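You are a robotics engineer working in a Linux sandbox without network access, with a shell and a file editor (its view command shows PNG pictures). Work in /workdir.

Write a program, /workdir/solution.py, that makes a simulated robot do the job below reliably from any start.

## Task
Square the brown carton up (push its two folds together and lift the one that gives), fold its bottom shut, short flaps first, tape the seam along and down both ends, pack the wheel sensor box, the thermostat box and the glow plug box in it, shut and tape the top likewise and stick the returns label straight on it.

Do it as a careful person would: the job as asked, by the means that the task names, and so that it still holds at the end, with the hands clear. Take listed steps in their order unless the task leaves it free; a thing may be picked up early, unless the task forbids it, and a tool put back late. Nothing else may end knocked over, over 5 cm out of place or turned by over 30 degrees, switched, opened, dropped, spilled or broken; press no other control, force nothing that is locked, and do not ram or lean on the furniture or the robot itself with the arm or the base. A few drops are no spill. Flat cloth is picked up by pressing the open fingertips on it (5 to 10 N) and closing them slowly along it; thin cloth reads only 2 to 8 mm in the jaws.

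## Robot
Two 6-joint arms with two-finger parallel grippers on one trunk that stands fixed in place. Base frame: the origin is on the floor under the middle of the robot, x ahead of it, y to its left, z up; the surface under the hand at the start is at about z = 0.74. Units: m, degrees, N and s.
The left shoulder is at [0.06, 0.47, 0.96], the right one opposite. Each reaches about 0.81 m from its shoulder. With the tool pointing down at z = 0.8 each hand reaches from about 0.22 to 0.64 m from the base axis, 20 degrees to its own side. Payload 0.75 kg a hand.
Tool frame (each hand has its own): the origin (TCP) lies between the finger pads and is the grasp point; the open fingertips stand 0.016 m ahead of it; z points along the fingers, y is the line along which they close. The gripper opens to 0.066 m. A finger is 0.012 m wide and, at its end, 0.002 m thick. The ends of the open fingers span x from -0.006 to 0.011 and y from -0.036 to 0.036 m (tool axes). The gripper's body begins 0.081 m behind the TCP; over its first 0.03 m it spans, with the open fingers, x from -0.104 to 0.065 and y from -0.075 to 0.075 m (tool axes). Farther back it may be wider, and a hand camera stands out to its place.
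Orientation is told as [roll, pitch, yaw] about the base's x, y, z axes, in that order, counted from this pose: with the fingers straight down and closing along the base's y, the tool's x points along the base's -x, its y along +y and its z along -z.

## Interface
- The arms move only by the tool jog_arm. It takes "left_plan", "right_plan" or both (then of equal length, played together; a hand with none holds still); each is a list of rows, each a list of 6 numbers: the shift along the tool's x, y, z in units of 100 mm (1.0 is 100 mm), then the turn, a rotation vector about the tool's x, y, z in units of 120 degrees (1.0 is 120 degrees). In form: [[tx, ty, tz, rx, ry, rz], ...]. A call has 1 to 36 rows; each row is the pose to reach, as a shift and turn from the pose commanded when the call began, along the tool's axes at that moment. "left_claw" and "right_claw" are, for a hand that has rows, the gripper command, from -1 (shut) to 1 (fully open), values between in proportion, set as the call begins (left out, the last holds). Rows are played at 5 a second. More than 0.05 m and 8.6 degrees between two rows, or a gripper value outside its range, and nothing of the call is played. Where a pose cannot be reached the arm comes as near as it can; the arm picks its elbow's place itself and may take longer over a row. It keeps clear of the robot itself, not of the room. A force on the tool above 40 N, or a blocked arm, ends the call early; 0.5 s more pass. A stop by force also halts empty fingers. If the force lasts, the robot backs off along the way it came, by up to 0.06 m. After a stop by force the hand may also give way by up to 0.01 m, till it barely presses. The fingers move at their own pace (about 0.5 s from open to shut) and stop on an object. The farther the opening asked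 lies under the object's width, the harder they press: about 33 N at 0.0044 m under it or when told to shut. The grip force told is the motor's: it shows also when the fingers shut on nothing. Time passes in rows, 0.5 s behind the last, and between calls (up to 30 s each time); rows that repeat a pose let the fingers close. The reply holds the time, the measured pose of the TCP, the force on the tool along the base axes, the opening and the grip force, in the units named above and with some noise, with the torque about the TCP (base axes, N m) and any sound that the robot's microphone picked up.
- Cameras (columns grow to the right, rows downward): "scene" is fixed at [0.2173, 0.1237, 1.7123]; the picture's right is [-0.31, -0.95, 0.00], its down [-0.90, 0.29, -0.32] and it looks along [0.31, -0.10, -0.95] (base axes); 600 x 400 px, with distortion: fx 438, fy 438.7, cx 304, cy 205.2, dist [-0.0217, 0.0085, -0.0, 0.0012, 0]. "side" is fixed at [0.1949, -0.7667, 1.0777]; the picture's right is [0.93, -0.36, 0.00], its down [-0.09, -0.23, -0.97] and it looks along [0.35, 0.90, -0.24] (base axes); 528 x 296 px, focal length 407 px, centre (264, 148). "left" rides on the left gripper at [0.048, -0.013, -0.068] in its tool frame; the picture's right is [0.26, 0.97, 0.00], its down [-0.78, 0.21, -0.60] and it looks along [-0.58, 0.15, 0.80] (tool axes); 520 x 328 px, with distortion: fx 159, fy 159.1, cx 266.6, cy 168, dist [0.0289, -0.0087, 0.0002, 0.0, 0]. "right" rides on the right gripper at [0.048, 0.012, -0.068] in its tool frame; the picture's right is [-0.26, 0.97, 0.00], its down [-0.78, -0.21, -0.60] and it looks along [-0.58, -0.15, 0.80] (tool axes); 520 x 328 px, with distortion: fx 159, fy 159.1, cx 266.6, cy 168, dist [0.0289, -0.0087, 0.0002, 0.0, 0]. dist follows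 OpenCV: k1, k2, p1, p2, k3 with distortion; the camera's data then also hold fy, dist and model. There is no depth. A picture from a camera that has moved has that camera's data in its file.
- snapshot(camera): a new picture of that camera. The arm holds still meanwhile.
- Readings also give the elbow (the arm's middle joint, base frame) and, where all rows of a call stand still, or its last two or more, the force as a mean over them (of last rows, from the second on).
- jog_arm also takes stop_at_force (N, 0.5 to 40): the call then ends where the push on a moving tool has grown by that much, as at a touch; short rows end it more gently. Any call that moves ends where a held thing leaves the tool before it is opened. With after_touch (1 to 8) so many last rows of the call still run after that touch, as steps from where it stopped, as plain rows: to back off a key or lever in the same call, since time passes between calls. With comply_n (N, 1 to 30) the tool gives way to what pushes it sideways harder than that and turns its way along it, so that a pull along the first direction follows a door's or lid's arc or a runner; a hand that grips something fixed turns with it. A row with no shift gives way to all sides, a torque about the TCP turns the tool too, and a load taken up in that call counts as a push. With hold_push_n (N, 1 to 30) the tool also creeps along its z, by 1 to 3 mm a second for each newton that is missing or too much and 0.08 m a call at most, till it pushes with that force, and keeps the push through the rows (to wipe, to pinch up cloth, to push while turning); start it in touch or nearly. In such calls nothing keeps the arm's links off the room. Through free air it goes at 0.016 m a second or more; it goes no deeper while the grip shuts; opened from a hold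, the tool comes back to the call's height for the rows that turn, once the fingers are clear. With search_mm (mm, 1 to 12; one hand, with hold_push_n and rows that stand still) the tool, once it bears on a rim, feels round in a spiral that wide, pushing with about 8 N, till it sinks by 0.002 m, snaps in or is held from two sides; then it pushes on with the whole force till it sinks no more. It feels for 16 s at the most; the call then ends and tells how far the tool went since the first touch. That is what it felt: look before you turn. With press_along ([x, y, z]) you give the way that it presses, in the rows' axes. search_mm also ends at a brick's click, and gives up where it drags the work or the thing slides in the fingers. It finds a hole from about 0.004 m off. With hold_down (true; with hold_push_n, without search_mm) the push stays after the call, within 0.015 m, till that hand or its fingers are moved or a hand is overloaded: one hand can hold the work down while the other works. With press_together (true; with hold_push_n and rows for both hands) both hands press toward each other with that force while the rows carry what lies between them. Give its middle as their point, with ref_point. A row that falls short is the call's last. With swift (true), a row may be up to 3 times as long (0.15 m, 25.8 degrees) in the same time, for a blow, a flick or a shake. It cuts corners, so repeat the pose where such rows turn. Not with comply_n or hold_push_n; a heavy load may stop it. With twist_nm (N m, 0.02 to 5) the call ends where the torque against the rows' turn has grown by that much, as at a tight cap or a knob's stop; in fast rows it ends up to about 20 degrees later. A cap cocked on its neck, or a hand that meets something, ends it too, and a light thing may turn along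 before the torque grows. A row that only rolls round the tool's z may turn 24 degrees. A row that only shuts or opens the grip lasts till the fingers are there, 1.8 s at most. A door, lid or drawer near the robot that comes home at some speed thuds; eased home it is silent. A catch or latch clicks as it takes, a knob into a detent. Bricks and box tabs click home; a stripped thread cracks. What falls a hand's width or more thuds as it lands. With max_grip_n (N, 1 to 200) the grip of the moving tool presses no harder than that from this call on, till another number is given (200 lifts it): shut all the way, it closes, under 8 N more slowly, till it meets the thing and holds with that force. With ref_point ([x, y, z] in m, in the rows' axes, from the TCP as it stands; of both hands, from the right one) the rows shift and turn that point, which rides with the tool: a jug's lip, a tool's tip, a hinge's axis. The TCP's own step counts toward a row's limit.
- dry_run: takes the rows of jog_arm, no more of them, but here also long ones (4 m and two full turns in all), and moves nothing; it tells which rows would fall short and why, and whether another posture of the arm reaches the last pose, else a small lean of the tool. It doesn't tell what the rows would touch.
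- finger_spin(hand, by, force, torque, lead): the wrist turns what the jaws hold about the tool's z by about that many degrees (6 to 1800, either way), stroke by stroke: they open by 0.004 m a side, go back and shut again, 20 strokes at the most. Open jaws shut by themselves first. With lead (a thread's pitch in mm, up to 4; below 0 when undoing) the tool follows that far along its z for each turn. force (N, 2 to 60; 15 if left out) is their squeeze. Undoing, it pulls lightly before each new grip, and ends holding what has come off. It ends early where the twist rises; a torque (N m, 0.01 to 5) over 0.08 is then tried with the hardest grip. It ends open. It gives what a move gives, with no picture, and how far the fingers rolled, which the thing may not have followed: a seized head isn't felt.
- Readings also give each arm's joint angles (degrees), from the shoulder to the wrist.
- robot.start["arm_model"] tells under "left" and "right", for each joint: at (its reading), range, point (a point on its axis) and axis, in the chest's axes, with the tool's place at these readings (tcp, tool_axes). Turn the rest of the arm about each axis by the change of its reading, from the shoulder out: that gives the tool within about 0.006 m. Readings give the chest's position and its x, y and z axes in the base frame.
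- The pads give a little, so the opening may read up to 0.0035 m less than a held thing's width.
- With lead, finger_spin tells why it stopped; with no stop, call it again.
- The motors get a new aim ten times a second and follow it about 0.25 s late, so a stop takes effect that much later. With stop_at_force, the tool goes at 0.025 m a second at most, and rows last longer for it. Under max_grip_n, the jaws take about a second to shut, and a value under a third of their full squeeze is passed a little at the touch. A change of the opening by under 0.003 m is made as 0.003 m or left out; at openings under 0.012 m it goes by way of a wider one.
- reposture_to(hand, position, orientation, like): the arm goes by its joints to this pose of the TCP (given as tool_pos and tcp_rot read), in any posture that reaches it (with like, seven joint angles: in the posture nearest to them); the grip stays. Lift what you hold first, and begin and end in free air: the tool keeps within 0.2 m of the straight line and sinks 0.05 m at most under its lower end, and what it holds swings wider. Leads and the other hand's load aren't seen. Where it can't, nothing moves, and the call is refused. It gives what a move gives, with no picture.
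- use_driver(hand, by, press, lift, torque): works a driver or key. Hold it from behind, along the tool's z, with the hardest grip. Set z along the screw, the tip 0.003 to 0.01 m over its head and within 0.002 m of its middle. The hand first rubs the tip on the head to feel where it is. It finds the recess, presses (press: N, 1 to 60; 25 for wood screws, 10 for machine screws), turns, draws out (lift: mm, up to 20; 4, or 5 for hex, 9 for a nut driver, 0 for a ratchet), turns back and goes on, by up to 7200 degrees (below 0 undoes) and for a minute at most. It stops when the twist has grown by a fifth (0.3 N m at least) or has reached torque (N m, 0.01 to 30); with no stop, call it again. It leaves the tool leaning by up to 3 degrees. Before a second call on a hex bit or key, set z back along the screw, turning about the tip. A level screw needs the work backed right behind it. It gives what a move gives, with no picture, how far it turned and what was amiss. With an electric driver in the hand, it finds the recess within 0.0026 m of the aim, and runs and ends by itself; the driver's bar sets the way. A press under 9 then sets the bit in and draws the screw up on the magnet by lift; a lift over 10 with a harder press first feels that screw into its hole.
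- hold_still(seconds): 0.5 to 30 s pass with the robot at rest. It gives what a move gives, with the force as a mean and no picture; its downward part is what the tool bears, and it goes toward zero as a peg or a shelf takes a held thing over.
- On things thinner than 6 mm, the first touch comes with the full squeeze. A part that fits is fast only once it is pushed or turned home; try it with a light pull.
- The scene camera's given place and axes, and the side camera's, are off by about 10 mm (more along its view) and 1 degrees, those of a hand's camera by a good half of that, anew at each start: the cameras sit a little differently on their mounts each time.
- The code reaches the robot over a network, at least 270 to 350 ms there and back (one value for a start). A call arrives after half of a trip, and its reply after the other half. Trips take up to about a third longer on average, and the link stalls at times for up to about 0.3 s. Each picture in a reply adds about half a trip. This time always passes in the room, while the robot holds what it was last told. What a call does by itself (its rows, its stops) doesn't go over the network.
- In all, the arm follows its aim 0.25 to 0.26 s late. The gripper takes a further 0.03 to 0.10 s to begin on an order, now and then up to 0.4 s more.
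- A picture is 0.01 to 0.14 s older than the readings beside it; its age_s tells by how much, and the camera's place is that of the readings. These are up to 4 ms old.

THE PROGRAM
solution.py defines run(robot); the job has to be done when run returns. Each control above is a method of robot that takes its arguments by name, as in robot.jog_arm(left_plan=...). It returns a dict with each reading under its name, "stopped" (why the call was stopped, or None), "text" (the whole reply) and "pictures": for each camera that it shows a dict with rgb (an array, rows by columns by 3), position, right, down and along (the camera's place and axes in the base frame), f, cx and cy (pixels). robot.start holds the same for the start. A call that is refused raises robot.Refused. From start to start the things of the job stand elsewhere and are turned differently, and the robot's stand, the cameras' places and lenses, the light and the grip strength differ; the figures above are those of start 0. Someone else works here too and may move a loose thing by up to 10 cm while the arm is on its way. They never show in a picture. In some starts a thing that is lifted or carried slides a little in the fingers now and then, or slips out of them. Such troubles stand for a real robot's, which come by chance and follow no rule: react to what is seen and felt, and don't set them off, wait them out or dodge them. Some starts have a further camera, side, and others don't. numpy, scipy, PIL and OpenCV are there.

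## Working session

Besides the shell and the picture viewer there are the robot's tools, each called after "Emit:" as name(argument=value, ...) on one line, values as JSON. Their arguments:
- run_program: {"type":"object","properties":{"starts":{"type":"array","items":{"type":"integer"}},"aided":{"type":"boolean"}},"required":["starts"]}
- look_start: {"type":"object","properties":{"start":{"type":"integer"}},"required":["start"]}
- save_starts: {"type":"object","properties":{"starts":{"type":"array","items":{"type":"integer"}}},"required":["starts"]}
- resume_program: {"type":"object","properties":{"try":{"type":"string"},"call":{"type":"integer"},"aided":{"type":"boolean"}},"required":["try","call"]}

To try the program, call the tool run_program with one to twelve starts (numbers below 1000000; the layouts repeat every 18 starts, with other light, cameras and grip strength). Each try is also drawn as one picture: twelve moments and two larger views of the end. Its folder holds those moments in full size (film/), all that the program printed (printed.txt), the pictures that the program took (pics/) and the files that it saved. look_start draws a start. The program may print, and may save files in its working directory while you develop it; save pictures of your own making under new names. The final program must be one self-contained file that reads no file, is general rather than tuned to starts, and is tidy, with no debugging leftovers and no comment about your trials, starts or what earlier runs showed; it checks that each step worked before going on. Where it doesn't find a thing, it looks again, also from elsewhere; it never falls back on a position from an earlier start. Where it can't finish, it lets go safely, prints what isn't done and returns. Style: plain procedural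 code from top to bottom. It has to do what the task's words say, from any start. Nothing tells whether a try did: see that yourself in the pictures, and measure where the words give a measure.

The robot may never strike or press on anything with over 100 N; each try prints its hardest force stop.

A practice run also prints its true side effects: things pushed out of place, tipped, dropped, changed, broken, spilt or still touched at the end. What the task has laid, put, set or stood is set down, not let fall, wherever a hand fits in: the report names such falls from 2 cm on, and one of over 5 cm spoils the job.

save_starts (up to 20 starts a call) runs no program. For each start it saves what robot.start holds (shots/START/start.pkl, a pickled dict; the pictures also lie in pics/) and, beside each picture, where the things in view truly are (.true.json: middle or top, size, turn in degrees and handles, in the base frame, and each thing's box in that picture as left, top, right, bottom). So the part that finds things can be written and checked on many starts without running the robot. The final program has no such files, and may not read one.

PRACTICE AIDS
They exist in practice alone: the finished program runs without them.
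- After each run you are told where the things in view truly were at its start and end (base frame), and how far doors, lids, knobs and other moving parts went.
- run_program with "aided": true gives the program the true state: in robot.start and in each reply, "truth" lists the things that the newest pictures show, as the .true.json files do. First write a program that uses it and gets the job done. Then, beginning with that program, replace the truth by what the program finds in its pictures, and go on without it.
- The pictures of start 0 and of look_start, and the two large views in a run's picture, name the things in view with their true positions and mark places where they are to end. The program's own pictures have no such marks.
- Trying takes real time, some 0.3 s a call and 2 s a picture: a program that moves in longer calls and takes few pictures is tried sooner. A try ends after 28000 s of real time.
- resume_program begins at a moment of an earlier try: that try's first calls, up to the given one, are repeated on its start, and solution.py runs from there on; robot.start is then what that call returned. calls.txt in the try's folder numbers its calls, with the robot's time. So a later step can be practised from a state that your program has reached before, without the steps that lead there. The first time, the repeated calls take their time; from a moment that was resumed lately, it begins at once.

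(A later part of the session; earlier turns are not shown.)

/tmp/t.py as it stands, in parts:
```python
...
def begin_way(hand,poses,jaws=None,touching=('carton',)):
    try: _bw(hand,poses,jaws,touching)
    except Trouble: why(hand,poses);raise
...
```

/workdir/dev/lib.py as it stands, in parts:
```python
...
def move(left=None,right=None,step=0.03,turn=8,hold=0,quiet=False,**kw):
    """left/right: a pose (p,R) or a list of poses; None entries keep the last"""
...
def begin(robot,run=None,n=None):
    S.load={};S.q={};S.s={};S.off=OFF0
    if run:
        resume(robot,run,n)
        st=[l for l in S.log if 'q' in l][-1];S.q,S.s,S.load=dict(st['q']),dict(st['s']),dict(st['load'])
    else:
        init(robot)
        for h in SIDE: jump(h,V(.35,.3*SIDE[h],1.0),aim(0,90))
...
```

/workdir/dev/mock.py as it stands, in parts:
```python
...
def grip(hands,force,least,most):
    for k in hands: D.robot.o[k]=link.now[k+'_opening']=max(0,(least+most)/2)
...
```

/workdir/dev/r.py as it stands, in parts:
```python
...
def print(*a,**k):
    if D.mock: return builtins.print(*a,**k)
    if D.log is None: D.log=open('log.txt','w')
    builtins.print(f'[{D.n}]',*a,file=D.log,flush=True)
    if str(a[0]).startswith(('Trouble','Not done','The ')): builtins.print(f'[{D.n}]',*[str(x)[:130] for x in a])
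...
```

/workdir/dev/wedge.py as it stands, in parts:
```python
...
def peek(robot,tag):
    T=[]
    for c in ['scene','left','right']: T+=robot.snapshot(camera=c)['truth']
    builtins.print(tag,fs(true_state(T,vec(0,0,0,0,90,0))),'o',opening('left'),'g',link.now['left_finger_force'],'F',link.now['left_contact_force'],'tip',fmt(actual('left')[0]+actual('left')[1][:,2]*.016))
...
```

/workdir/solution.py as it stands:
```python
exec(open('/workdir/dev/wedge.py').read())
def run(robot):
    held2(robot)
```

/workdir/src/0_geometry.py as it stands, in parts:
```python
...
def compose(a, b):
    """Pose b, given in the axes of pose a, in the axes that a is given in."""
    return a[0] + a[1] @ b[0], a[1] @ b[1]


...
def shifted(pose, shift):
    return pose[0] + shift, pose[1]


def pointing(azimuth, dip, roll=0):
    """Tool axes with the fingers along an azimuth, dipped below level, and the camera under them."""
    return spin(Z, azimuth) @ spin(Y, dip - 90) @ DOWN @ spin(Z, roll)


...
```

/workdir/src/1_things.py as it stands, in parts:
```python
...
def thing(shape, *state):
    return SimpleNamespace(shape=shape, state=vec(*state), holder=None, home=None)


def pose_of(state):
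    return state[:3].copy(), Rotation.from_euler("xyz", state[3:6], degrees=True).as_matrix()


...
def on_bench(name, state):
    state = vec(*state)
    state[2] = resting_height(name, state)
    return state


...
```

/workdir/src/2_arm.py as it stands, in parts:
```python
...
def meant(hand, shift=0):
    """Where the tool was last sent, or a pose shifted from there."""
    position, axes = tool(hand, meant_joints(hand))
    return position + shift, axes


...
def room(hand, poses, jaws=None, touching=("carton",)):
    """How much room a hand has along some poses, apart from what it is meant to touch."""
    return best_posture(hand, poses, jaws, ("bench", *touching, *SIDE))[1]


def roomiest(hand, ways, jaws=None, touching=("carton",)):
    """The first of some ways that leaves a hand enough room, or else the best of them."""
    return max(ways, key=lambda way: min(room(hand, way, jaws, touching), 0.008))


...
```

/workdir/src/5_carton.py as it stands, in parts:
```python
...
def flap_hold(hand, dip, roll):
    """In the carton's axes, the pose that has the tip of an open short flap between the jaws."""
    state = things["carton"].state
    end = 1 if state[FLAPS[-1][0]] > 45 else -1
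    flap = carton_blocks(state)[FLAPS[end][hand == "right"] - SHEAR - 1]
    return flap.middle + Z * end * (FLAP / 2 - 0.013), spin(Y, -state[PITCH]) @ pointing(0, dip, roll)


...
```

Emit:
resume_program(try="180_start562", call=79, aided=true)

```text
start 562: the program ran to its end; ended at 258 s after 31 calls; force stops 0; side effects: returns carton right is still touched; returns carton back is still touched; returns carton front bottom is still touched; picture: runs/185_start562/film.png
truly, at the start (base frame, m): brown carton middle [0.48, 0.065, 0.742], turned -90.0 degrees; wheel sensor box middle [0.359, 0.312, 0.758], turned -42.0 degrees; brown carton inside top [0.435, 0.065, 0.828], turned -90.0 degrees; thermostat box middle [0.645, 0.322, 0.76], turned -175.0 degrees; glow plug box middle [0.538, 0.305, 0.754], turned 118.0 degrees; returns label middle [0.405, -0.33, 0.815], turned -90.0 degrees; brown carton back bottom flap middle [0.386, -0.105, 0.752], turned to 0.0 degrees (shut 90.0, open 0.0); brown carton right bottom flap middle [0.39, -0.14, 0.745], turned to -0.0 degrees (shut 90.0, open 0.0); brown carton back wall middle [0.48, -0.105, 0.752], turned to 178.0 degrees (shut 90.0, open 0.0); brown carton front bottom flap middle [0.386, 0.065, 0.742], turned to 0.0 degrees (shut 90.0, open 0.0); brown carton left bottom flap middle [0.39, 0.1, 0.749], turned to 0.0 degrees (shut 90.0, open 0.0); brown carton left wall middle [0.48, 0.1, 0.749], turned to 2.0 degrees (shut 90.0, open 0.0); brown carton back top flap middle [0.574, -0.105, 0.752], turned to 0.0 degrees (shut 90.0, open 0.0); label feeder middle [0.431, -0.33, 0.777], turned -90.0 degrees; brown carton front top flap middle [0.574, 0.065, 0.742], turned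 to 0.0 degrees (shut 90.0, open 0.0); brown carton left top flap middle [0.57, 0.1, 0.749], turned to 0.0 degrees (shut 90.0, open 0.0)
truly, at the end (base frame, m): brown carton middle [0.442, 0.108, 0.764], turned -93.0 degrees; wheel sensor box middle [0.359, 0.315, 0.758], turned -42.0 degrees; brown carton inside top [0.401, 0.096, 0.852], turned -93.0 degrees; thermostat box middle [0.645, 0.322, 0.76], turned -175.0 degrees; glow plug box middle [0.537, 0.322, 0.754], turned 119.0 degrees; returns label middle [0.405, -0.33, 0.815], turned -90.0 degrees; brown carton front bottom flap middle [0.349, 0.111, 0.777], turned to 11.5 degrees (shut 90.0, open 0.0); brown carton right bottom flap middle [0.351, 0.021, 0.832], turned to -4.0 degrees (shut 90.0, open 0.0); brown carton right wall middle [0.441, 0.02, 0.826], turned to 121.2 degrees (shut 90.0, open 0.0); brown carton back wall middle [0.453, 0.171, 0.925], turned to 58.8 degrees (shut 90.0, open 0.0); brown carton right top flap middle [0.531, 0.016, 0.821], turned to 0.0 degrees (shut 90.0, open 0.0); brown carton back bottom flap middle [0.36, 0.175, 0.93], turned to -0.9 degrees (shut 90.0, open 0.0); brown carton back top flap middle [0.547, 0.167, 0.919], turned to 0.0 degrees (shut 90.0, open 0.0); brown carton front top flap middle [0.535, 0.104, 0.761], turned to 2.9 degrees (shut 90.0, open 0.0); brown carton left bottom flap middle [0.364, 0.263, 0.868], turned to 1.2 degrees (shut 90.0, open 0.0); brown carton left wall middle [0.454, 0.26, 0.863], turned to 121.2 degrees (shut 90.0, open 0.0)
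truly, parts that move: brown carton back bottom flap turns from 90 (shut) to 0 (open) degrees: 0 at the start, -0.9 to 0 on the way, -0.9 at the end; brown carton right bottom flap turns from 90 (shut) to 0 (open) degrees: -0 at the start, -4 to 1.1 on the way, -4 at the end; brown carton back wall turns from 90 (shut) to 0 (open) degrees: 178 at the start, 58.8 to 178 on the way, 58.8 at the end; brown carton front bottom flap turns from 90 (shut) to 0 (open) degrees: 0 at the start, 0 to 11.5 on the way, 11.5 at the end; brown carton left bottom flap turns from 90 (shut) to 0 (open) degrees: 0 at the start, 0 to 1.3 on the way, 1.2 at the end; brown carton left wall turns from 90 (shut) to 0 (open) degrees: 2 at the start, 2 to 121.2 on the way, 121.2 at the end; brown carton back top flap turns from 90 (shut) to 0 (open) degrees: 0 at the start, 0 to 0 on the way, 0 at the end; brown carton front top flap turns from 90 (shut) to 0 (open) degrees: 0 at the start, 0 to 2.9 on the way, 2.9 at the end
before (484,118,828) 0 90 1 93 1/1/-1/0 ?/0/0/0 o 0.0 g 18.9 F [-1.6, 6.8, 14.8] tip (354,74,745)
[-6.0, -7.9, 0.0] (443,35,974)
over (484,118,828) 0 90 1 93 1/1/-1/0 ?/0/0/0 o 0.0 g 18.7 F [-1.6, 5.9, 14.7] tip (354,74,745)
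[1.6, 2.9, 8.7] (445,38,919)
pressed (483,142,824) 0 90 1 110 1/1/-1/0 ?/0/0/0 o 0.0 g 18.8 F [0.0, 6.1, 13.8] tip (354,74,745)
step (479,143,824) 0 90 1 111 1/1/-1/0 ?/0/0/0 o 0.0 g 18.8 F [8.0, -8.7, -3.5] tip (350,74,745)
step (471,144,823) 0 90 1 111 1/1/-1/0 ?/0/0/0 o 0.0 g 19.1 F [9.4, -10.0, -6.0] tip (342,76,745)
step (462,143,823) 0 90 1 111 1/1/-1/1 ?/0/0/0 o 0.0 g 18.8 F [8.6, -9.0, -6.0] tip (332,76,746)
step (448,142,823) 0 90 1 111 1/1/-1/1 ?/0/0/0 o 0.0 g 19.2 F [8.8, -10.2, -5.7] tip (318,76,746)
step (448,140,844) 9 93 -3 121 1/-4/-1/12 ?/0/0/3 o 0.0 g 18.6 F [5.2, -9.4, -12.0] tip (311,79,784)
```

```bash
cd /workdir && sed -n 80,200p dev/r.py; cat src/2_arm.py
```

```text
                for c in ['scene',*SIDE]+['side']*('side' in D.robot.start.get('pictures',{})): link.robot.snapshot(camera=c);T+=D.last
                if 'carton' in things: print('state',error_of('carton',T))
            raise
    return _attempt(title,traced)
def begin(robot,run=None,name=None):
    D.robot=robot;link.robot=Proxy()
    if run: restore(pickle.load(open(glob.glob(f'/workdir/runs/{run}*/cp_{name}.pkl')[0],'rb')))
    else:
        link.now.update(robot.start);note(robot.start)
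        for h in SIDE: settle(h)
def go(robot,run=None,first=0,last=None,tries=4):
    global TRIES
    TRIES=tries;begin(robot,run,first);D.step=first
    work_through(STEPS[first:last])
    if last: cp(last)
def at(robot,f):
    """take up the state saved with a snapshot"""
    D.robot=robot;link.robot=Proxy();restore(pickle.load(open(glob.glob(f'/workdir/runs/{f}_*.pkl')[0],'rb')));D.truth={}
def retry(robot,run,name,first,last=None):
    """go on after a trouble"""
    begin(robot,run,name);D.step=first;attempt('backing off',back_off)
    for job.failures in (1,2,3):
        if attempt(*STEPS[first]): return work_through(STEPS[first+1:last or first+1])
        attempt('backing off',back_off)
def true_gun(g,m,a):
    """roller place and the gun's z axis in the carton's level axes"""
    c=V(*g['centre']);h=V(*g['handles'][0]);from scipy.optimize import least_squares
    def axes(p): return a@spin(Z,p[0])@spin(Y,p[1])@np.c_[vec(0,cos(p[2]),sin(p[2])),vec(0,-sin(p[2]),cos(p[2])),X]
    def res(p):
        R=axes(p);return np.r_[(R@vec(.0938,-.017,0)-(h-c))*1000,wrap(heading(R[:,0])-g['yaw']-180)*np.hypot(*R[:2,0]),np.degrees(np.arccos(-R[2,2]))-g['tilt']]
    p=least_squares(res,[0,0,60.]).x
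    return (c-axes(p)@GUNC-m)@a-Z*LID,p
_guide=guide_roller
def guide_roller(*stops,**k):
    _guide(*stops,**k)
    if not D.mock and len(stops)>1 and len(stops[-1])>5:
        link.robot.snapshot(camera='scene');T={t['name']:t for t in D.last}
        if 'red tape gun' in T:
            r,p=true_gun(T['red tape gun'],*level_frame(true_state(D.last,things['carton'].state)))
            print('press',stops[-1][2],fmt(r),fmt(p,1),k,'rip' in link.heard,f"g={link.now['right_finger_force']:.0f} tq={gravity('right',arm['right'].q)[1]:.1f}")
# ---------------------------------------------------------------- the arms

LINKS = np.array([[0, 0, 0], [0.05955, 0, 0.3], [0, 0, 0.3], [0, 0, 0], [0, 0, 0], [0, 0, 0.1997]])
ROWS = 36
LOW = vec(-175, -104, 2, -175, -105, -175)
HIGH = vec(175, 70, 160, 175, 126, 175)
LEVERS = vec(1.5, 1.5, 1.2, 0.8, 1, 0.8)
# Balls (x, y, z, radius) in tool axes that cover the hand's body and one shut finger.
BODY = np.array([[-0.08, 0, -0.112, 0.033], [-0.045, 0, -0.12, 0.028], [0.048, 0, -0.08, 0.026],
                 [0, 0.033, -0.108, 0.03], [0, -0.033, -0.108, 0.03], [0, 0, -0.148, 0.042],
                 [0, 0, -0.197, 0.036]])
FINGER = np.array([[0, 0.002, 0.01, 0.005], [0.003, 0.005, -0.01, 0.009],
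                   [0.008, 0.01, -0.035, 0.015], [0.008, 0.019, -0.066, 0.025]])

arm = {hand: SimpleNamespace(
    q=None,                  # the joint readings that the last move was meant to give
    aim=None,                # the joint angles of the commanded pose
    lag=np.zeros(6),         # on which side of its friction each joint rests, -1 to 1
    fix=np.zeros(12),        # offsets of the joints, and shift (mm) and turn of the camera
    weight=0.0,              # of what is held, N
    held=np.zeros((0, 4)),   # balls that cover what is held, the first at its middle
) for hand in SIDE}
link = SimpleNamespace(robot=None, now={}, heard="")
TRUNK = Block(vec(0, 0, 0.5), vec(0.178, 0.7, 0.338))
FIXTURES = {"bench": Block(vec(0.7, 0, BENCH - 0.1), vec(0.53, 1, 0.1)),
            "rack": Block(vec(0, 0.9, 1), vec(0.5, 0.3, 1))}


def call(control, **arguments):
    reply = getattr(link.robot, control)(**arguments)
    link.now.update(reply)
    link.heard += "".join(line for line in reply["text"].splitlines() if line.startswith("heard"))
    return reply


def shoulder(hand):
    return vec(0.06, 0.47 * SIDE[hand], 0.96)


def chain(hand, q):
    """The joints' points and the TCP, the joints' axes, and the tool's axes, for one or many postures."""
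    roll = -SIDE[hand] * Z
    points, axes, frame = [shoulder(hand) + 0 * q[..., :3]], [], np.eye(3)
    for i, axis in enumerate((roll, Y, Y, roll, Y, roll)):
        frame = frame @ spin(axis, q[..., i])
        axes.append(frame @ axis)
        points.append(points[-1] + frame @ LINKS[i])
    return points, axes, frame


def tool(hand, q):
    points, _, frame = chain(hand, q)
    return points[-1], frame


def postures(hand, pose):
    """The two postures that give a tool pose, or none."""
    wrist = pose[0] - pose[1] @ LINKS[5] - shoulder(hand)
    span, upper, fore = norm(wrist), norm(LINKS[1]), norm(LINKS[2])
    if span >= upper + fore:
        return []
    crook = np.degrees(np.arctan2(LINKS[1, 0], LINKS[1, 2]))
    elbow = np.degrees(np.arccos((span**2 - upper**2 - fore**2) / (2 * upper * fore))) + crook
    lean = np.degrees(np.arccos(wrist[2] / span)
                      - np.arccos((span**2 + upper**2 - fore**2) / (2 * upper * span))) - crook
    m = (spin(Z, heading(wrist)) @ spin(Y, lean + elbow)).T @ pose[1]
    a, b, c = heading(m[:, 2]), np.degrees(np.arccos(min(m[2, 2], 1))), heading(m[2] * [-1, 1, 0])
    s = -SIDE[hand]
    return [vec(s * heading(wrist), lean, elbow, s * wrap(a + k), b * cos(k), s * wrap(c + k)) for k in (0, 180)]


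def posture_near(hand, pose, q):
    found = [q + wrap(other - q) for other in postures(hand, pose)]
    if not found:
        raise Trouble(f"a pose is out of the {hand} hand's reach")
    return min(found, key=lambda other: abs(other - q).sum())


def read_pose(hand):
    angles = link.now[hand + "_tcp_rot"]
    return vec(*link.now[hand + "_tool_pos"]), Rotation.from_euler("xyz", angles, degrees=True).as_matrix() @ DOWN


def read_joints(hand):
    """The joint readings, refined by the finer reading of the tool's pose."""
    coarse = np.delete(link.now[hand + "_joint angles"], 2)
    return posture_near(hand, read_pose(hand), coarse) if postures(hand, read_pose(hand)) else coarse


def opening(hand):
    return link.now[hand + "_opening"]


def actual(hand):
    """Where the tool is."""
    return tool(hand, read_joints(hand) + arm[hand].fix[:6])


def meant_joints(hand):
    return arm[hand].q + arm[hand].fix[:6]


def meant(hand, shift=0):
    """Where the tool was last sent, or a pose shifted from there."""
    position, axes = tool(hand, meant_joints(hand))
    return position + shift, axes


def gravity(hand, q):
    """The torque that the weights of an arm and its load put on each joint."""
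    points, axes, frame = chain(hand, q)
    weights = [(1, 7.8, (points[1] + points[2]) / 2), (2, 7.8, (points[2] + points[3]) / 2),
               (4, 9.8, points[4] + frame[:, 2] * 0.08)]
    weights += [(5, arm[hand].weight, points[6] + frame @ ball[:3]) for ball in arm[hand].held[:1]]
    return vec(*[sum(weight * np.cross(axes[j], middle - points[j])[2]
                     for last, weight, middle in weights if j <= last) for j in range(6)])


def aim_for(hand, q, lag):
    """The joint angles to aim at so that the soft joints, with their sag and friction, come to read q."""
    torque = gravity(hand, q)
    sag = torque * vec(0, 0.18, 0.08, 0.5, 0.35, 0.5)
    friction = vec(0.19, 0.54, 0.14, 0.2, 0.25, 0.2) + abs(torque) * vec(0, 0.075, 0.075, 0.1, 0.15, 0)
    return q + sag + lag * friction


def settle(hand):
    """Take the readings of a hand that hangs free as the start of its next move."""
    arm[hand].q = read_joints(hand)
    arm[hand].aim = aim_for(hand, arm[hand].q, arm[hand].lag)


def rows_between(hand, aim, end):
    """How many rows a step takes. A heavily loaded shoulder stalls unless it lifts slowly."""
    a, b = tool(hand, aim), tool(hand, end)
    fastest = np.interp(abs(gravity(hand, aim)[1]), (10.5, 11.7, 12.5), (9, 2, 0.35))
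    return 1 + int(max(norm(b[0] - a[0]) / 0.047, norm(turn_between(a[1], b[1])) / 8.2,
                       abs(aim - end).max() / 12, (aim - end)[1] / fastest))


def follow(paths, **options):
    """Play lists of postures, one for each hand, as rows."""
    rows = {hand: [(arm[hand].q, arm[hand].lag, arm[hand].aim)] for hand in paths}
    for step in zip(*paths.values()):
        ends = {}
        for hand, q in zip(paths, step):
            q = q - arm[hand].fix[:6]
            before, lag, aim = rows[hand][-1]
            lag = np.clip(lag + (q - before) / 0.08, -1, 1)
            ends[hand] = q, lag, aim, aim_for(hand, q, lag)
        parts = max(rows_between(hand, *ends[hand][2:]) for hand in paths)
        for hand, (q, lag, aim, end) in ends.items():
            rows[hand] += [(q, lag, between) for between in np.linspace(aim, end, parts + 1)[1:]]
    for first in range(1, max(map(len, rows.values())), ROWS):
        for hand in paths:
            origin, frame = tool(hand, arm[hand].aim)
            poses = [tool(hand, aim) for _, _, aim in rows[hand][first:first + ROWS]]
            options[hand + "_plan"] = [np.r_[(position - origin) @ frame * 10, turn_between(frame, axes) / 120].tolist()
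                                       for position, axes in poses]
        reply = call("jog_arm", **options)
        if reply["stopped"] or "out of reach" in reply["text"]:
            for hand in paths:
                arm[hand].lag = -np.tanh(gravity(hand, read_joints(hand)))
                settle(hand)
            reason = reply["stopped"] or "a move fell short"
            raise (Bump if "force" in reason or "blocked" in reason else Trouble)(reason)
        for hand in paths:
            arm[hand].q, arm[hand].lag, arm[hand].aim = rows[hand][first:first + ROWS][-1]


def swing(hand, path):
    """Follow postures with one arm. Rows cannot take the wrist through straight, so there it goes by its joints."""
    path = [q for q in path[:-1] if abs(q - arm[hand].fix[:6])[4] > 4] + [path[-1]]
    for side, part in groupby(path, key=lambda q: q[4] > arm[hand].fix[4]):
        part = list(part)
        if side != (arm[hand].q[4] > 0):
            q = part[0] - arm[hand].fix[:6]
            aim = aim_for(hand, q, arm[hand].lag)
            position, axes = tool(hand, aim)
            call("reposture_to", hand=hand, position=position.tolist(), like=np.insert(q, 2, 0).tolist(),
                 orientation=Rotation.from_matrix(axes @ DOWN).as_euler("xyz", degrees=True).tolist())
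            arm[hand].q, arm[hand].aim = q, aim
        follow({hand: part})


def claw(width):
    return float(np.clip(width / 0.033 - 1, -1, 1))


def move(ways, step=0.02, turn=6, pause=0, free=False, jaws=None, **options):
    """Take one hand or both along straight lines through a pose or a list of poses.

    With free, the hands are known to end in free air. jaws is the opening to set.
    """
    paths = {hand: [meant_joints(hand)] for hand in ways}
    for stage in zip(*[way if isinstance(way, list) else [way] for way in ways.values()]):
        legs = {hand: (tool(hand, paths[hand][-1]), pose) for hand, pose in zip(ways, stage)}
        count = 1 + int(max(max(norm(b[0] - a[0]) / step, norm(turn_between(a[1], b[1])) / turn)
                            for a, b in legs.values()))
        for (hand, (a, b)), k in product(legs.items(), range(count)):
            paths[hand].append(posture_near(hand, blend(a, b, (k + 1) / count), paths[hand][-1]))
    if jaws is not None:
        options.update({hand + "_claw": claw(jaws) for hand in ways})
    follow({hand: path[1:] + path[-1:] * pause for hand, path in paths.items()}, **options)
    if free:
        for hand in ways:
            settle(hand)


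def balls(hand, q, jaws=None):
    """Middles and radii of balls that cover the forearm, the hand and its load, for many postures."""
    finger = FINGER + vec(0, (opening(hand) if jaws is None else jaws) / 2, 0, 0)
    local = np.vstack([BODY, finger, finger * [1, -1, 1, 1], arm[hand].held])
    points, _, frames = chain(hand, q)
    forearm = np.stack([points[3] + (points[2] - points[3]) * k / 6 for k in range(1, 7)], axis=1)
    middles = points[6][:, None] + np.einsum("nij,kj->nki", frames, local[:, :3])
    return np.concatenate([middles, forearm], axis=1), np.r_[local[:, 3], [0.032] * 6]


def place(name, joints=None):
    """The pose of a thing; of a held one, with its arm at these joint readings or else where it was sent."""
    pose, hand = pose_of(things[name].state), things[name].holder
    if hand is None:
        return pose
    return compose(tool(hand, (joints[hand] if joints else arm[hand].q) + arm[hand].fix[:6]), pose)


def blocks(name, joints=None):
    """The blocks of a thing or fixture in the base frame."""
    if name in FIXTURES:
        return [FIXTURES[name]]
    position, axes = place(name, joints)
    return [block._replace(middle=position + axes @ block.middle, axes=axes @ block.axes)
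            for block in things[name].shape(things[name].state)]


def blocks_around(name, joints=None):
    return [block for other in things if other != name for block in blocks(other, joints)]


def distance(points, block):
    beyond = abs((points - block.middle) @ block.axes) - block.half
    return norm(np.maximum(beyond, 0), axis=-1) + np.minimum(beyond.max(axis=-1), 0)


def gaps(hand, q, jaws=None, ignore=()):
    """For many postures, the gap to each block around and to the robot, which judges its trunk by the readings."""
    middles, radii = balls(hand, q, jaws)
    around = [*FIXTURES, *[name for name in things if not things[name].holder]]
    found = [distance(middles, block) for name in around if name not in ignore for block in blocks(name)]
    found.append(distance(balls(hand, q - arm[hand].fix[:6], jaws)[0], TRUNK))
    found.append(norm(middles - shoulder(hand) + Z * 0.04, axis=2) - 0.11)
    for other in SIDE:
        if other != hand and other not in ignore:
            theirs, sizes = balls(other, meant_joints(other)[None])
            found.append((norm(middles[:, :, None] - theirs, axis=3) - sizes).min(axis=2) - 0.012)
    return (np.array(found) - radii).min(axis=2).T


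def postures_along(hand, poses, start):
    path = [start]
    for pose in poses:
        path.append(posture_near(hand, pose, path[-1]))
    return np.array(path[1:])


def best_posture(hand, poses, jaws=None, ignore=()):
    """The posture from which a hand best gets through some poses, and the room it has (below 0: none)."""
    dense = poses[:1] + [blend(a, b, k / 3) for a, b in zip(poses, poses[1:]) for k in (1, 2, 3)]
    found = [(None, -np.inf)]
    if all(postures(hand, pose) for pose in dense):
        for start in sorted(postures(hand, poses[0]), key=lambda q: norm(q - arm[hand].q)):
            path = postures_along(hand, dense, start)
            read = path - arm[hand].fix[:6]
            spare = min((read - LOW).min() - 4, (HIGH - read).min() - 4, read[:, 2].min() - 22,
                        (read[:, 4] * np.sign(start[4])).min() - 5, (path[:, 4] * np.sign(start[4])).min() - 5)
            if spare > 0:
                found.append((start, min(0.012, spare / 400, gaps(hand, path, jaws, ignore).min())))
    return max(found, key=lambda pair: pair[1])


def room(hand, poses, jaws=None, touching=("carton",)):
    """How much room a hand has along some poses, apart from what it is meant to touch."""
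    return best_posture(hand, poses, jaws, ("bench", *touching, *SIDE))[1]


def roomiest(hand, ways, jaws=None, touching=("carton",)):
    """The first of some ways that leaves a hand enough room, or else the best of them."""
    return max(ways, key=lambda way: min(room(hand, way, jaws, touching), 0.008))


def between_postures(a, b, step):
    """Postures from a to b. Where the wrist passes through straight, it alone moves."""
    stops = [a, b]
    if a[4] * b[4] < 0:
        straight = a + (b - a) * a[4] / (a[4] - b[4])
        stops[1:1] = [straight + np.eye(6)[4] * np.clip(end[4], -8, 8) for end in (a, b)]
    return np.vstack([np.linspace(a, b, 2 + int(norm((b - a) * LEVERS) / step))[1:]
                      for a, b in zip(stops, stops[1:])])


def route(hand, start, end):
    """Postures through which an arm gets from start to end clear of everything: two trees grow till they meet."""
    least = np.minimum(0.02, gaps(hand, np.array([start, end])).min(axis=0) - 0.002)

    def clear(a, b):
        return (gaps(hand, between_postures(a, b, 2.5)) > least).all()

    def nearest(tree, q):
        return min(tree, key=lambda branch: norm((branch[-1] - q) * LEVERS))

    def cut_corners(path):
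        path = np.vstack([path[0], *[np.linspace(a, b, 6)[1:] for a, b in zip(path, path[1:])]])
        kept = [0]
        while kept[-1] < len(path) - 1:
            ahead = (k for k in range(len(path) - 1, kept[-1], -1) if clear(path[kept[-1]], path[k]))
            kept.append(next((k for k in ahead if abs(path[k][4]) > 12 or k == len(path) - 1), kept[-1] // 5 * 5 + 5))
        return path[kept]

    if clear(start, end):
        return [start, end]
    dice, trees, found = np.random.default_rng(int(link.now["time_s"])), ([[start]], [[end]]), []
    for count in range(2400):
        own, other = trees[count % 2], trees[1 - count % 2]
        aim = start + dice.uniform(-0.3, 1.3, 1).clip(0, 1) * (end - start)
        aim += dice.normal([0, -8, -3, 0, 0, 0], 12) * dice.uniform(1, 1.5 + count / 300)
        branch = nearest(own, aim)
        via = branch[-1] + (aim - branch[-1]) * min(1, dice.choice((8, 20, 60)) / norm(aim - branch[-1]))
        via = via.clip(LOW + [8, 8, 23, 8, 8, 8], HIGH - 6)
        if max(via[4] * np.sign([start[4], end[4]])) > 12 and clear(branch[-1], via):
            own.append(branch + [via])
            if clear(via, nearest(other, via)[-1]):
                found.append(cut_corners(cut_corners(nearest(trees[1], via) + nearest(trees[0], via)[::-1])[::-1]))
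        if len(found) > 8 - count / 50 and found:
            return min(found, key=lambda path: norm(np.diff(path, axis=0) * LEVERS, axis=1).sum())
    raise Trouble(f"the {hand} arm finds no clear way")


def withdraw(hand):
    """Take a hand that is close to something straight away from it."""
    position, axes = meant(hand)
    now = gaps(hand, meant_joints(hand)[None])[0]
    if now.min() > 0.015:
        return
    found = []
    for direction in (Z, -axes[:, 2], Z - axes[:, 2], *(spin(Z, np.arange(0, 360, 45)) @ vec(1, 0, 0.5))):
        way = [(position + unit(direction) * far, axes) for far in (0.005, 0.01, 0.02, 0.035, 0.05)]
        if postures(hand, way[-1]):
            path = postures_along(hand, way, meant_joints(hand))
            after = gaps(hand, path)
            worse = np.minimum(after - np.minimum(now, 0.005), 0).min()
            found.append((((path > LOW + 3) & (path < HIGH - 3)).all(), after[-1].min() + 5 * worse, way[-1]))
    move({hand: max(found, key=lambda option: option[:2])[2]}, step=0.008, free=True)


def travel(hand, end):
    """Bring an arm through free air to a posture, more slowly with a load."""
    if abs(meant_joints(hand) - end).max() > 10:
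        withdraw(hand)
    stops = route(hand, meant_joints(hand), end)
    swing(hand, np.vstack([between_postures(a, b, 45 / (5 + arm[hand].weight)) for a, b in zip(stops, stops[1:])]))
    settle(hand)
    if abs(meant_joints(hand) - end).max() > 45:
        raise Trouble(f"the {hand} arm took another posture")


def set_jaws(hands, width, pause=3, **options):
    """Move the jaws alone, a second time if the jolt of their touch ends the call."""
    try:
        move({hand: meant(hand) for hand in hands}, jaws=width, pause=pause, **options)
    except Bump:
        move({hand: meant(hand) for hand in hands}, jaws=width, pause=pause, **options)


def grip(hands, force, least, most):
    """Shut the jaws, and open them again unless they stop on something of the expected width."""
    before = min(map(opening, hands))
    with suppress(Trouble):
        set_jaws(hands, 0, pause=9, max_grip_n=force)
        if all(least <= opening(hand) <= most for hand in hands):
            return
    set_jaws(hands, before)
    raise Trouble("the jaws get no proper grip")


def begin_way(hand, poses, jaws=None, touching=("carton",)):
    """Bring a hand to the first of some poses, in a posture that serves for them all."""
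    end, space = best_posture(hand, poses, jaws, ("bench", *touching, *SIDE))
    if space < -0.004:
        raise Trouble(f"the {hand} hand has no room or reach for its work")
    if jaws is not None and abs(jaws - opening(hand)) > 0.003:
        withdraw(hand)
        set_jaws([hand], jaws, pause=2, max_grip_n=200)
    travel(hand, end)


def rest(hand):
    """Park a hand beside its shoulder, out of the scene camera's view of the bench."""
    pose = vec(0.24, 0.47 * SIDE[hand], 1.0), pointing(0, 85)
    if not alike(meant(hand), pose):
        begin_way(hand, [pose])


def hold(hand, name, weight):
    """Note that a thing now rides with a hand."""
    state = things[name].state
    things[name].home, things[name].holder, arm[hand].weight = things[name].home or pose_of(state), hand, weight
    set_pose(state, compose(inverse(actual(hand)), pose_of(state)))
    position, axes = pose_of(state)
    cover = []
    for block in things[name].shape(state):
        radius, longest = np.median(block.half), block.half.argmax()
        ends = np.linspace(-1, 1, 1 + 2 * int(block.half.max() / radius / 1.3)) * (block.half.max() - 0.8 * radius)
        cover += [np.r_[position + axes @ (block.middle + block.axes[:, longest] * end), radius * 1.1]
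                  for end in sorted(ends * (len(ends) > 1), key=abs)]
    arm[hand].held = np.array(cover)


def unhold(name):
    """Note that a thing no longer rides with its hand."""
    hand = things[name].holder
    set_pose(things[name].state, place(name))
    things[name].holder, arm[hand].weight, arm[hand].held = None, 0.0, np.zeros((0, 4))
```

```bash
cd /workdir && cat src/4_find.py src/8_job.py
```

```text
# ---------------------------------------------------------------- finding the things

SURE = 0.55
# Where and how each thing is first looked for: a state, and how far in x, y and yaw it may be from that.
AREAS = {"carton": (on_bench("carton", [0.48, 0, 0, 0, 90, 0, 2] + [0] * 8), (0.2, 0.25, 45)),
         "gun": (on_bench("gun", [0.5, -0.45, 0, 180, 0, 90]), (0.3, 0.3, 70)),
         "label": (vec(0.45, -0.35, BENCH + 0.075, 0, 0, 0), (0.27, 0.27, 60)),
         "leaflet": (vec(0.75, 0, BENCH, 0, 0, 0), (0.22, 0.3, 35)),
         **{name: (on_bench(name, [0.5, 0.2, 0, 0, 0, 0]), (0.33, 0.5, 90)) for name in BOXES}}
# Viewpoints (x, y, z, azimuth, dip, roll) of the left hand; those of the right are their mirror images.
VIEWPOINTS = [(0.4, 0.4, 1.0, 0, 80, 0), (0.51, 0.31, 0.92, -120, 60, 0), (0.51, 0.16, 0.91, -120, 60, 0),
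              (0.34, 0.04, 0.91, 0, 60, 0), (0.37, 0.03, 0.92, 0, 60, 90), (0.32, 0.06, 0.89, 0, 40, 180),
              (0.33, 0.14, 0.89, 30, 40, 180), (0.47, 0.34, 0.9, -90, 40, 180), (0.51, 0.27, 0.93, -120, 60, 180)]


def scan_flaps(views, flaps):
    """Give some flaps the angles at which their outlines suit the views best."""
    state, angles, scores = things["carton"].state, np.arange(-26, 112, 4), []
    expected = state[flaps]
    for angle in angles:
        state[flaps] = angle
        merit = sum(np.bincount(m.part, m.belief - 0.45, 12) for m in [match(view, "carton", 3) for view in views])
        scores.append(merit[np.subtract(flaps, SHEAR + 1)] - abs(angle - expected) / 15)
    state[flaps] = angles[np.argmax(scores, axis=0)]


def polish(views, name):
    """Settle a thing's state on the edges near it, and tell how well it then agrees with the views.

    A box that is tilted rests on something: its height and tilt are open too, so it has to agree the better.
    """
    state = things[name].state
    if name in BOXES and (state[3:YAW] % 90).any():
        fit(views, [name], [(state, [0.015, 0.015, 0.01, 10, 10, 8])], (16, 12, 8, 5, 3, 2))
        return agreement(views, name) - 0.1
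    creases = 2 * (state[SHEAR:] < [180] + [80] * 8) * (state[SHEAR] > 10) if name == "carton" else []
    fit(views, [name], [(state, [0.01, 0.01, 0, 0, 0, 5, *creases])], (8, 5, 3, 2))
    return agreement(views, name)


def locate(views, name, guesses, reach, sure=SURE):
    """Give a thing the best state within reach of some guesses, if that is sure."""
    state, found = things[name].state, [(sure, things[name].state.copy())]
    for guess in guesses:
        state[:] = guess
        for start in [guess] + search(views[0], name, reach):
            state[:] = start
            found.append((polish(views, name), state.copy()))
    score, state[:] = max(found, key=lambda pair: pair[0])
    return score > sure


def usual_reach(name):
    return 0.11, 0.11, 90 if name in BOXES else 30


def look(name, hands=(), guesses=None):
    """Find a thing anew, near where it is expected, and give the views. After repeated trouble, the hands' views will do."""
    views = [snapshot(camera) for camera in ("scene", *hands)]
    guesses = guesses or [things[name].state.copy()]
    for view in sorted(views, key=lambda view: view.camera == "scene" and in_view(view, name) < 0.5):
        if locate([view] + [other for other in views if other is not view], name, guesses, usual_reach(name)):
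            keep_track(views)
            return views
    if hands and job.failures > 1 and locate(views[1:], name, guesses, usual_reach(name), 0.65):
        return views
    raise Trouble(f"the {name} is not seen where it should be")


def keep_track(views):
    """Follow the things that wait on the bench, as they may have been moved."""
    for name in ("gun", "label", *BOXES):
        if not things[name].holder and name not in job.placed:
            showing = [view for view in views if in_view(view, name) > 0.7][:1]
            if showing and agreement(showing, name) < SURE:
                locate(showing, name, [things[name].state.copy()], usual_reach(name), 0.65)
            if name == "label":
                place_feeder()


def in_view(view, name):
    """The share of a thing's outline that is in a picture and not behind an arm."""
    free = sample(view.free, outline(view, name).pixels)
    return free.sum() / max(len(free), 1)


def view_from(hand, viewpoint):
    """A list of the hand's view from a viewpoint; empty where there is no room."""
    x, y, z, azimuth, dip, roll = viewpoint
    way = [(vec(x, y * SIDE[hand], z), pointing(azimuth * SIDE[hand], dip, roll * SIDE[hand]))]
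    if room(hand, way, 0.066, ()) < 0.01:
        return []
    begin_way(hand, way, 0.066, ())
    return [snapshot(hand)]


def hunt(name, guesses, reach):
    """Look for a thing with the arms out of the way, and then with the hands' cameras."""
    for hand in SIDE:
        rest(hand)
    found = locate([snapshot("scene")], name, guesses, reach)
    for hand in sorted(SIDE, key=lambda hand: -SIDE[hand] * guesses[0][1]):
        for viewpoint in (0.36, 0.4, 1.05, 0, 75, 0), (0.3, 0.28, 1.12, -50, 60, 0):
            if not found:
                views = view_from(hand, viewpoint)
                found = views and locate(views, name, guesses, reach)
        rest(hand)
    if not found:
        raise Trouble(f"the {name} is not found")


def seek(name, guesses=None):
    """Find a thing anew while both hands are free."""
    guesses = guesses or [things[name].state.copy()]
    try:
        look(name, guesses=guesses)
    except Trouble:
        middle, reach = AREAS[name]
        if name in BOXES:
            hunt(name, [np.r_[middle[:2], guess[2:]] for guess in guesses], reach)
        else:
            hunt(name, guesses, (0.18, 0.18, 50))


def approach(name, plan, jaws, touching=()):
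    """Bring hands to the ways that a plan gives for a thing, and follow the thing if it moved meanwhile."""
    for _ in range(4):
        before, was = plan(), place(name)
        for hand, way in before.items():
            begin_way(hand, way, jaws, (name, *touching))
        look(name, before)
        ways = plan()
        if all(alike(ways[hand][0], way[0]) for hand, way in before.items()):
            return ways
        if alike(was, place(name), 0.25):
            return before
    raise Trouble(f"the {name} does not stay in its place")


def survey():
    """Find all things, and find the errors of the cameras and joints from many views of them."""
    things.clear()
    for hand in SIDE:
        rest(hand)
    views = [snapshot("scene")]
    for name, (guess, reach) in AREAS.items():
        things[name] = thing(SHAPES[name], *guess)
        if not locate(views, name, [guess], reach):
            hunt(name, [guess], reach)
    for hand in SIDE:
        views += [view for viewpoint in VIEWPOINTS for view in view_from(hand, viewpoint)]
        rest(hand)
    errors = [(arm[hand].fix, [0.4, 0.4, 0.4, 3, 3, 3, 6, 6, 6, 0.5, 0.5, 0.5]) for hand in SIDE]
    places = [(found.state, [0.03, 0.03, 0, 0, 0, 3]) for found in things.values()]
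    fit(views, list(things), errors + places + [(scene_fix, [12, 12, 20, 1, 1, 1])], (30, 30, 20, 20, 12, 8, 4, 3, 2, 2))
    if min(agreement(views, name) for name in things) < SURE:
        raise Trouble("the cameras do not agree on where the things are")
    place_feeder()


def place_feeder():
    position, axes = place("label")
    things["feeder"] = thing(feeder_blocks, *position + axes @ vec(0.026, 0, -0.038), 0, 0, heading(axes[:, 0]))


def look_in_hand(name, cameras=()):
    """See how a held thing sits between the fingers, in which it may have slid."""
    state, before, found = things[name].state, things[name].state.copy(), []
    views = [snapshot(things[name].holder, 2), *map(snapshot, cameras)]
    for slide, tilt in product((0, -0.015, 0.015), (0, -10, 10)):
        set_pose(state, compose((X * slide, spin(Y, tilt)), pose_of(before)))
        fit(views, [name], [(state, [0.01, 0.002 if name in BOXES else 0.0005, 0.015, 0.5, 5, 0.5])], (16, 12, 8, 4, 3))
        found.append((np.mean([agreement([view], name) for view in views]), state.copy()))
    score, state[:] = max(found, key=lambda pair: pair[0] - 5 * norm(pair[1][:3] - before[:3]))
    if score < 0.25:
        state[:] = before
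        raise Trouble(f"the {name} is not seen in the hand")
# ---------------------------------------------------------------- the job

def turned_states(*pitches):
    state = things["carton"].state
    return [on_bench("carton", [*state[:PITCH], pitch, *state[YAW:]]) for pitch in pitches]


def stand_bottom_up():
    seek("carton", turned_states(90, 180))
    stand_up(180)


def turn_over():
    seek("carton", turned_states(180, 270, 360))
    if things["carton"].state[PITCH] == 180:
        lay_down()
    stand_up(360)


def clear_away():
    for hand in SIDE:
        rest(hand)


TRIES = 7
STEPS = [("finding the things", survey),
         ("squaring the carton", square_up),
         ("standing it bottom up", stand_bottom_up),
         ("folding the bottom's short flaps", fold_short_flaps),
         ("shutting and taping the bottom", seal),
         ("turning the carton over", turn_over),
         *[(f"packing the {name}", partial(pack, name)) for name in BOXES],
         ("centring the boxes", centre_boxes),
         ("folding the top's short flaps", fold_short_flaps),
         ("shutting and taping the top", seal),
         ("sticking the label on", stick_label),
         ("taking the hands clear", clear_away)]


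def back_off():
    """After trouble, note what the hands have lost, take the empty ones away and put the gun back."""
    call("hold_still", seconds=2)
    for name, held in things.items():
        if held.holder and name != "label" and opening(held.holder) < 0.01:
            unhold(name)
            held.state[2:YAW] = AREAS[name][0][2:YAW]
    for hand in SIDE:
        if not len(arm[hand].held):
            withdraw(hand)
    if "gun" in things and things["gun"].holder:
        put_gun_back()


def put_back(name):
    """Set a held box or the label down where it was taken."""
    hand = things[name].holder
    pose = compose(things[name].home, inverse(pose_of(things[name].state)))
    ways = [[shifted(pose, vec(-nearer, 0, height)) for height in (0.06, 0)] for nearer in (0, 0.02, 0.04)]
    way = roomiest(hand, ways, None, ["feeder"])
    begin_way(hand, way, None, ["feeder"])
    move({hand: way}, step=0.008)
    unhold(name)
    set_jaws([hand], opening(hand) + 0.016)
    move({hand: way[0]}, free=True)


def attempt(title, action):
    """Do something, and tell whether it worked."""
    try:
        action()
    except (Trouble, link.robot.Refused) as trouble:
        print(f"Trouble while {title}: {trouble}.")
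        return False
    return True


def work_through(steps):
    for index, (title, step) in enumerate(steps):
        for job.failures in range(TRIES):
            if attempt(title, step):
                break
            if not attempt("backing off", back_off):
                attempt("backing off", back_off)
        else:
            for name in [name for name in things if things[name].holder]:
                attempt(f"putting the {name} back", put_gun_back if name == "gun" else partial(put_back, name))
            attempt("taking the hands clear", clear_away)
            print("Not done:", ", ".join(title for title, _ in steps[index:]))
            return
    print("The carton is packed, taped and labelled.")


def run(robot):
    link.robot = robot
    link.now.update(robot.start)
    for hand in SIDE:
        settle(hand)
    work_through(STEPS)
```

```bash
cd /workdir && cat >> dev/wedge.py <<'EOF'
def held3(robot):
    begin(robot);peek(robot,'before')
    things['carton']=thing(SHAPES['carton'],*on_bench('carton',[.484,.118,0,0,90,1,93]+[0]*8))
    st=things['carton'].state
    ways=[]
    for roll,dip in product((0,180),(35,45,55)):
        p=compose(pose_of(st),flap_hold('right',dip,roll));ways.append([shifted(p,pointing(0,dip+20)[:,2]*-.055),p])
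    way=roomiest('right',ways,.05);builtins.print(room('right',way,.05),fmt(way[1][0]))
    begin_way('right',way,.05);peek(robot,'near')
    move({'right':way},step=.01);grip(['right'],15,.0005,.008);peek(robot,'held')
    for x,z in((.005,.006),(.008,.003),(.009,.003),(.013,0),(.013,0),(0,.05)):
        move({"left": meant("left", -X * x + Z * z)},step=0.008);peek(robot,'step')
EOF
printf "exec(open('/workdir/dev/wedge.py').read())\ndef run(robot):\n    held3(robot)\n" > solution.py
```

```text
(no output)
```

Emit:
resume_program(try="180_start562", call=79, aided=true)

```text
start 562: the program crashed; ended at 265 s after 36 calls; force stops 0; side effects: returns carton right bottom is still touched; returns carton front bottom is still touched; returns carton left bottom is still touched; picture: runs/186_start562/film.png
truly, at the start (base frame, m): brown carton middle [0.48, 0.065, 0.742], turned -90.0 degrees; wheel sensor box middle [0.359, 0.312, 0.758], turned -42.0 degrees; brown carton inside top [0.435, 0.065, 0.828], turned -90.0 degrees; thermostat box middle [0.645, 0.322, 0.76], turned -175.0 degrees; glow plug box middle [0.538, 0.305, 0.754], turned 118.0 degrees; returns label middle [0.405, -0.33, 0.815], turned -90.0 degrees; brown carton back bottom flap middle [0.386, -0.105, 0.752], turned to 0.0 degrees (shut 90.0, open 0.0); brown carton right bottom flap middle [0.39, -0.14, 0.745], turned to -0.0 degrees (shut 90.0, open 0.0); brown carton back wall middle [0.48, -0.105, 0.752], turned to 178.0 degrees (shut 90.0, open 0.0); brown carton front bottom flap middle [0.386, 0.065, 0.742], turned to 0.0 degrees (shut 90.0, open 0.0); brown carton left bottom flap middle [0.39, 0.1, 0.749], turned to 0.0 degrees (shut 90.0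, open 0.0); brown carton left wall middle [0.48, 0.1, 0.749], turned to 2.0 degrees (shut 90.0, open 0.0); brown carton back top flap middle [0.574, -0.105, 0.752], turned to 0.0 degrees (shut 90.0, open 0.0); label feeder middle [0.431, -0.33, 0.777], turned -90.0 degrees; brown carton front top flap middle [0.574, 0.065, 0.742], turned to 0.0 degrees (shut 90.0, open 0.0); brown carton left top flap middle [0.57, 0.1, 0.749], turned to 0.0 degrees (shut 90.0, open 0.0)
truly, at the end (base frame, m): brown carton middle [0.433, 0.155, 0.742], turned -74.0 degrees; wheel sensor box middle [0.357, 0.318, 0.758], turned -42.0 degrees; brown carton inside top [0.39, 0.143, 0.829], turned -74.0 degrees; thermostat box middle [0.645, 0.322, 0.76], turned -175.0 degrees; glow plug box middle [0.521, 0.362, 0.754], turned 103.0 degrees; returns label middle [0.405, -0.33, 0.815], turned -90.0 degrees; brown carton right bottom flap middle [0.38, 0.012, 0.829], turned to 7.7 degrees (shut 90.0, open 0.0); brown carton front bottom flap middle [0.343, 0.129, 0.742], turned to 0.8 degrees (shut 90.0, open 0.0); brown carton right wall middle [0.468, 0.031, 0.828], turned to 85.4 degrees (shut 90.0, open 0.0); brown carton back bottom flap middle [0.347, 0.116, 0.916], turned to -0.9 degrees (shut 90.0, open 0.0); brown carton left bottom flap middle [0.316, 0.241, 0.829], turned to 0.9 degrees (shut 90.0, open 0.0); brown carton back wall middle [0.437, 0.142, 0.915], turned to 94.6 degrees (shut 90.0, open 0.0); brown carton right top flap middle [0.555, 0.055, 0.828], turned to 0.0 degrees (shut 90.0, open 0.0); brown carton left wall middle [0.402, 0.266, 0.829], turned to 85.4 degrees (shut 90.0, open 0.0); brown carton front top flap middle [0.524, 0.18, 0.742], turned to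 0.0 degrees (shut 90.0, open 0.0); brown carton back top flap middle [0.527, 0.167, 0.915], turned to 0.0 degrees (shut 90.0, open 0.0)
truly, parts that move: brown carton back bottom flap turns from 90 (shut) to 0 (open) degrees: 0 at the start, -0.9 to 0 on the way, -0.9 at the end; brown carton right bottom flap turns from 90 (shut) to 0 (open) degrees: -0 at the start, -0 to 7.7 on the way, 7.7 at the end; brown carton back wall turns from 90 (shut) to 0 (open) degrees: 178 at the start, 86.4 to 178 on the way, 94.6 at the end; brown carton front bottom flap turns from 90 (shut) to 0 (open) degrees: 0 at the start, 0 to 0.8 on the way, 0.8 at the end; brown carton left bottom flap turns from 90 (shut) to 0 (open) degrees: 0 at the start, 0 to 1.3 on the way, 0.9 at the end; brown carton left wall turns from 90 (shut) to 0 (open) degrees: 2 at the start, 2 to 93.6 on the way, 85.4 at the end; brown carton back top flap turns from 90 (shut) to 0 (open) degrees: 0 at the start, 0 to 0 on the way, 0 at the end; brown carton front top flap turns from 90 (shut) to 0 (open) degrees: 0 at the start, 0 to 0 on the way, 0 at the end
before (484,118,828) 0 90 1 93 1/1/-1/0 ?/0/0/0 o 0.0 g 18.9 F [-1.6, 6.8, 14.8] tip (354,74,745)
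0.012 (367,-6,829)
near (484,118,828) 0 90 1 93 1/1/-1/0 ?/0/0/0 o 0.0 g 18.6 F [-2.0, 5.5, 14.0] tip (354,74,745)
held (484,118,828) 0 90 2 94 1/6/-1/0 ?/0/0/0 o 0.0 g 18.7 F [-0.3, 5.3, 15.0] tip (354,74,745)
step (481,123,828) 0 90 2 93 1/5/-1/0 ?/0/0/0 o 0.0 g 18.5 F [8.7, -6.1, -0.6] tip (352,78,745)
step (474,129,829) 0 90 4 93 1/5/-1/0 ?/0/0/0 o 0.0 g 18.3 F [12.2, -5.7, -4.2] tip (347,81,745)
step (464,135,829) 0 90 7 91 1/5/-1/1 ?/0/0/0 o 0.0 g 18.9 F [13.3, -5.2, -6.0] tip (340,83,746)
step (451,142,829) 0 90 10 89 1/7/-1/1 ?/0/0/0 o 0.0 g 19.4 F [15.2, -5.5, -5.5] tip (330,85,746)
step (435,148,828) 0 90 16 85 1/8/-1/1 ?/0/0/0 o 0.0 g 18.8 F [16.3, -5.1, -6.3] tip (319,85,746)
Traceback (most recent call last):
  File "solution.py", line 3, in run
    held3(robot)
    ~~~~~^^^^^^^
  File "<string>", line 39, in held3
  File "/workdir/src/2_arm.py", line 204, in move
    follow({hand: path[1:] + path[-1:] * pause for hand, path in paths.items()}, **options)
    ~~~~~~^^^^^^^^^^^^^^^^^^^^^^^^^^^^^^^^^^^^^^^^^^^^^^^^^^^^^^^^^^^^^^^^^^^^^^^^^^^^^^^^^
  File "/workdir/src/2_arm.py", line 166, in follow
    raise (Bump if "force" in reason or "blocked" in reason else Trouble)(reason)
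<run_path>.Trouble: a move fell short
```

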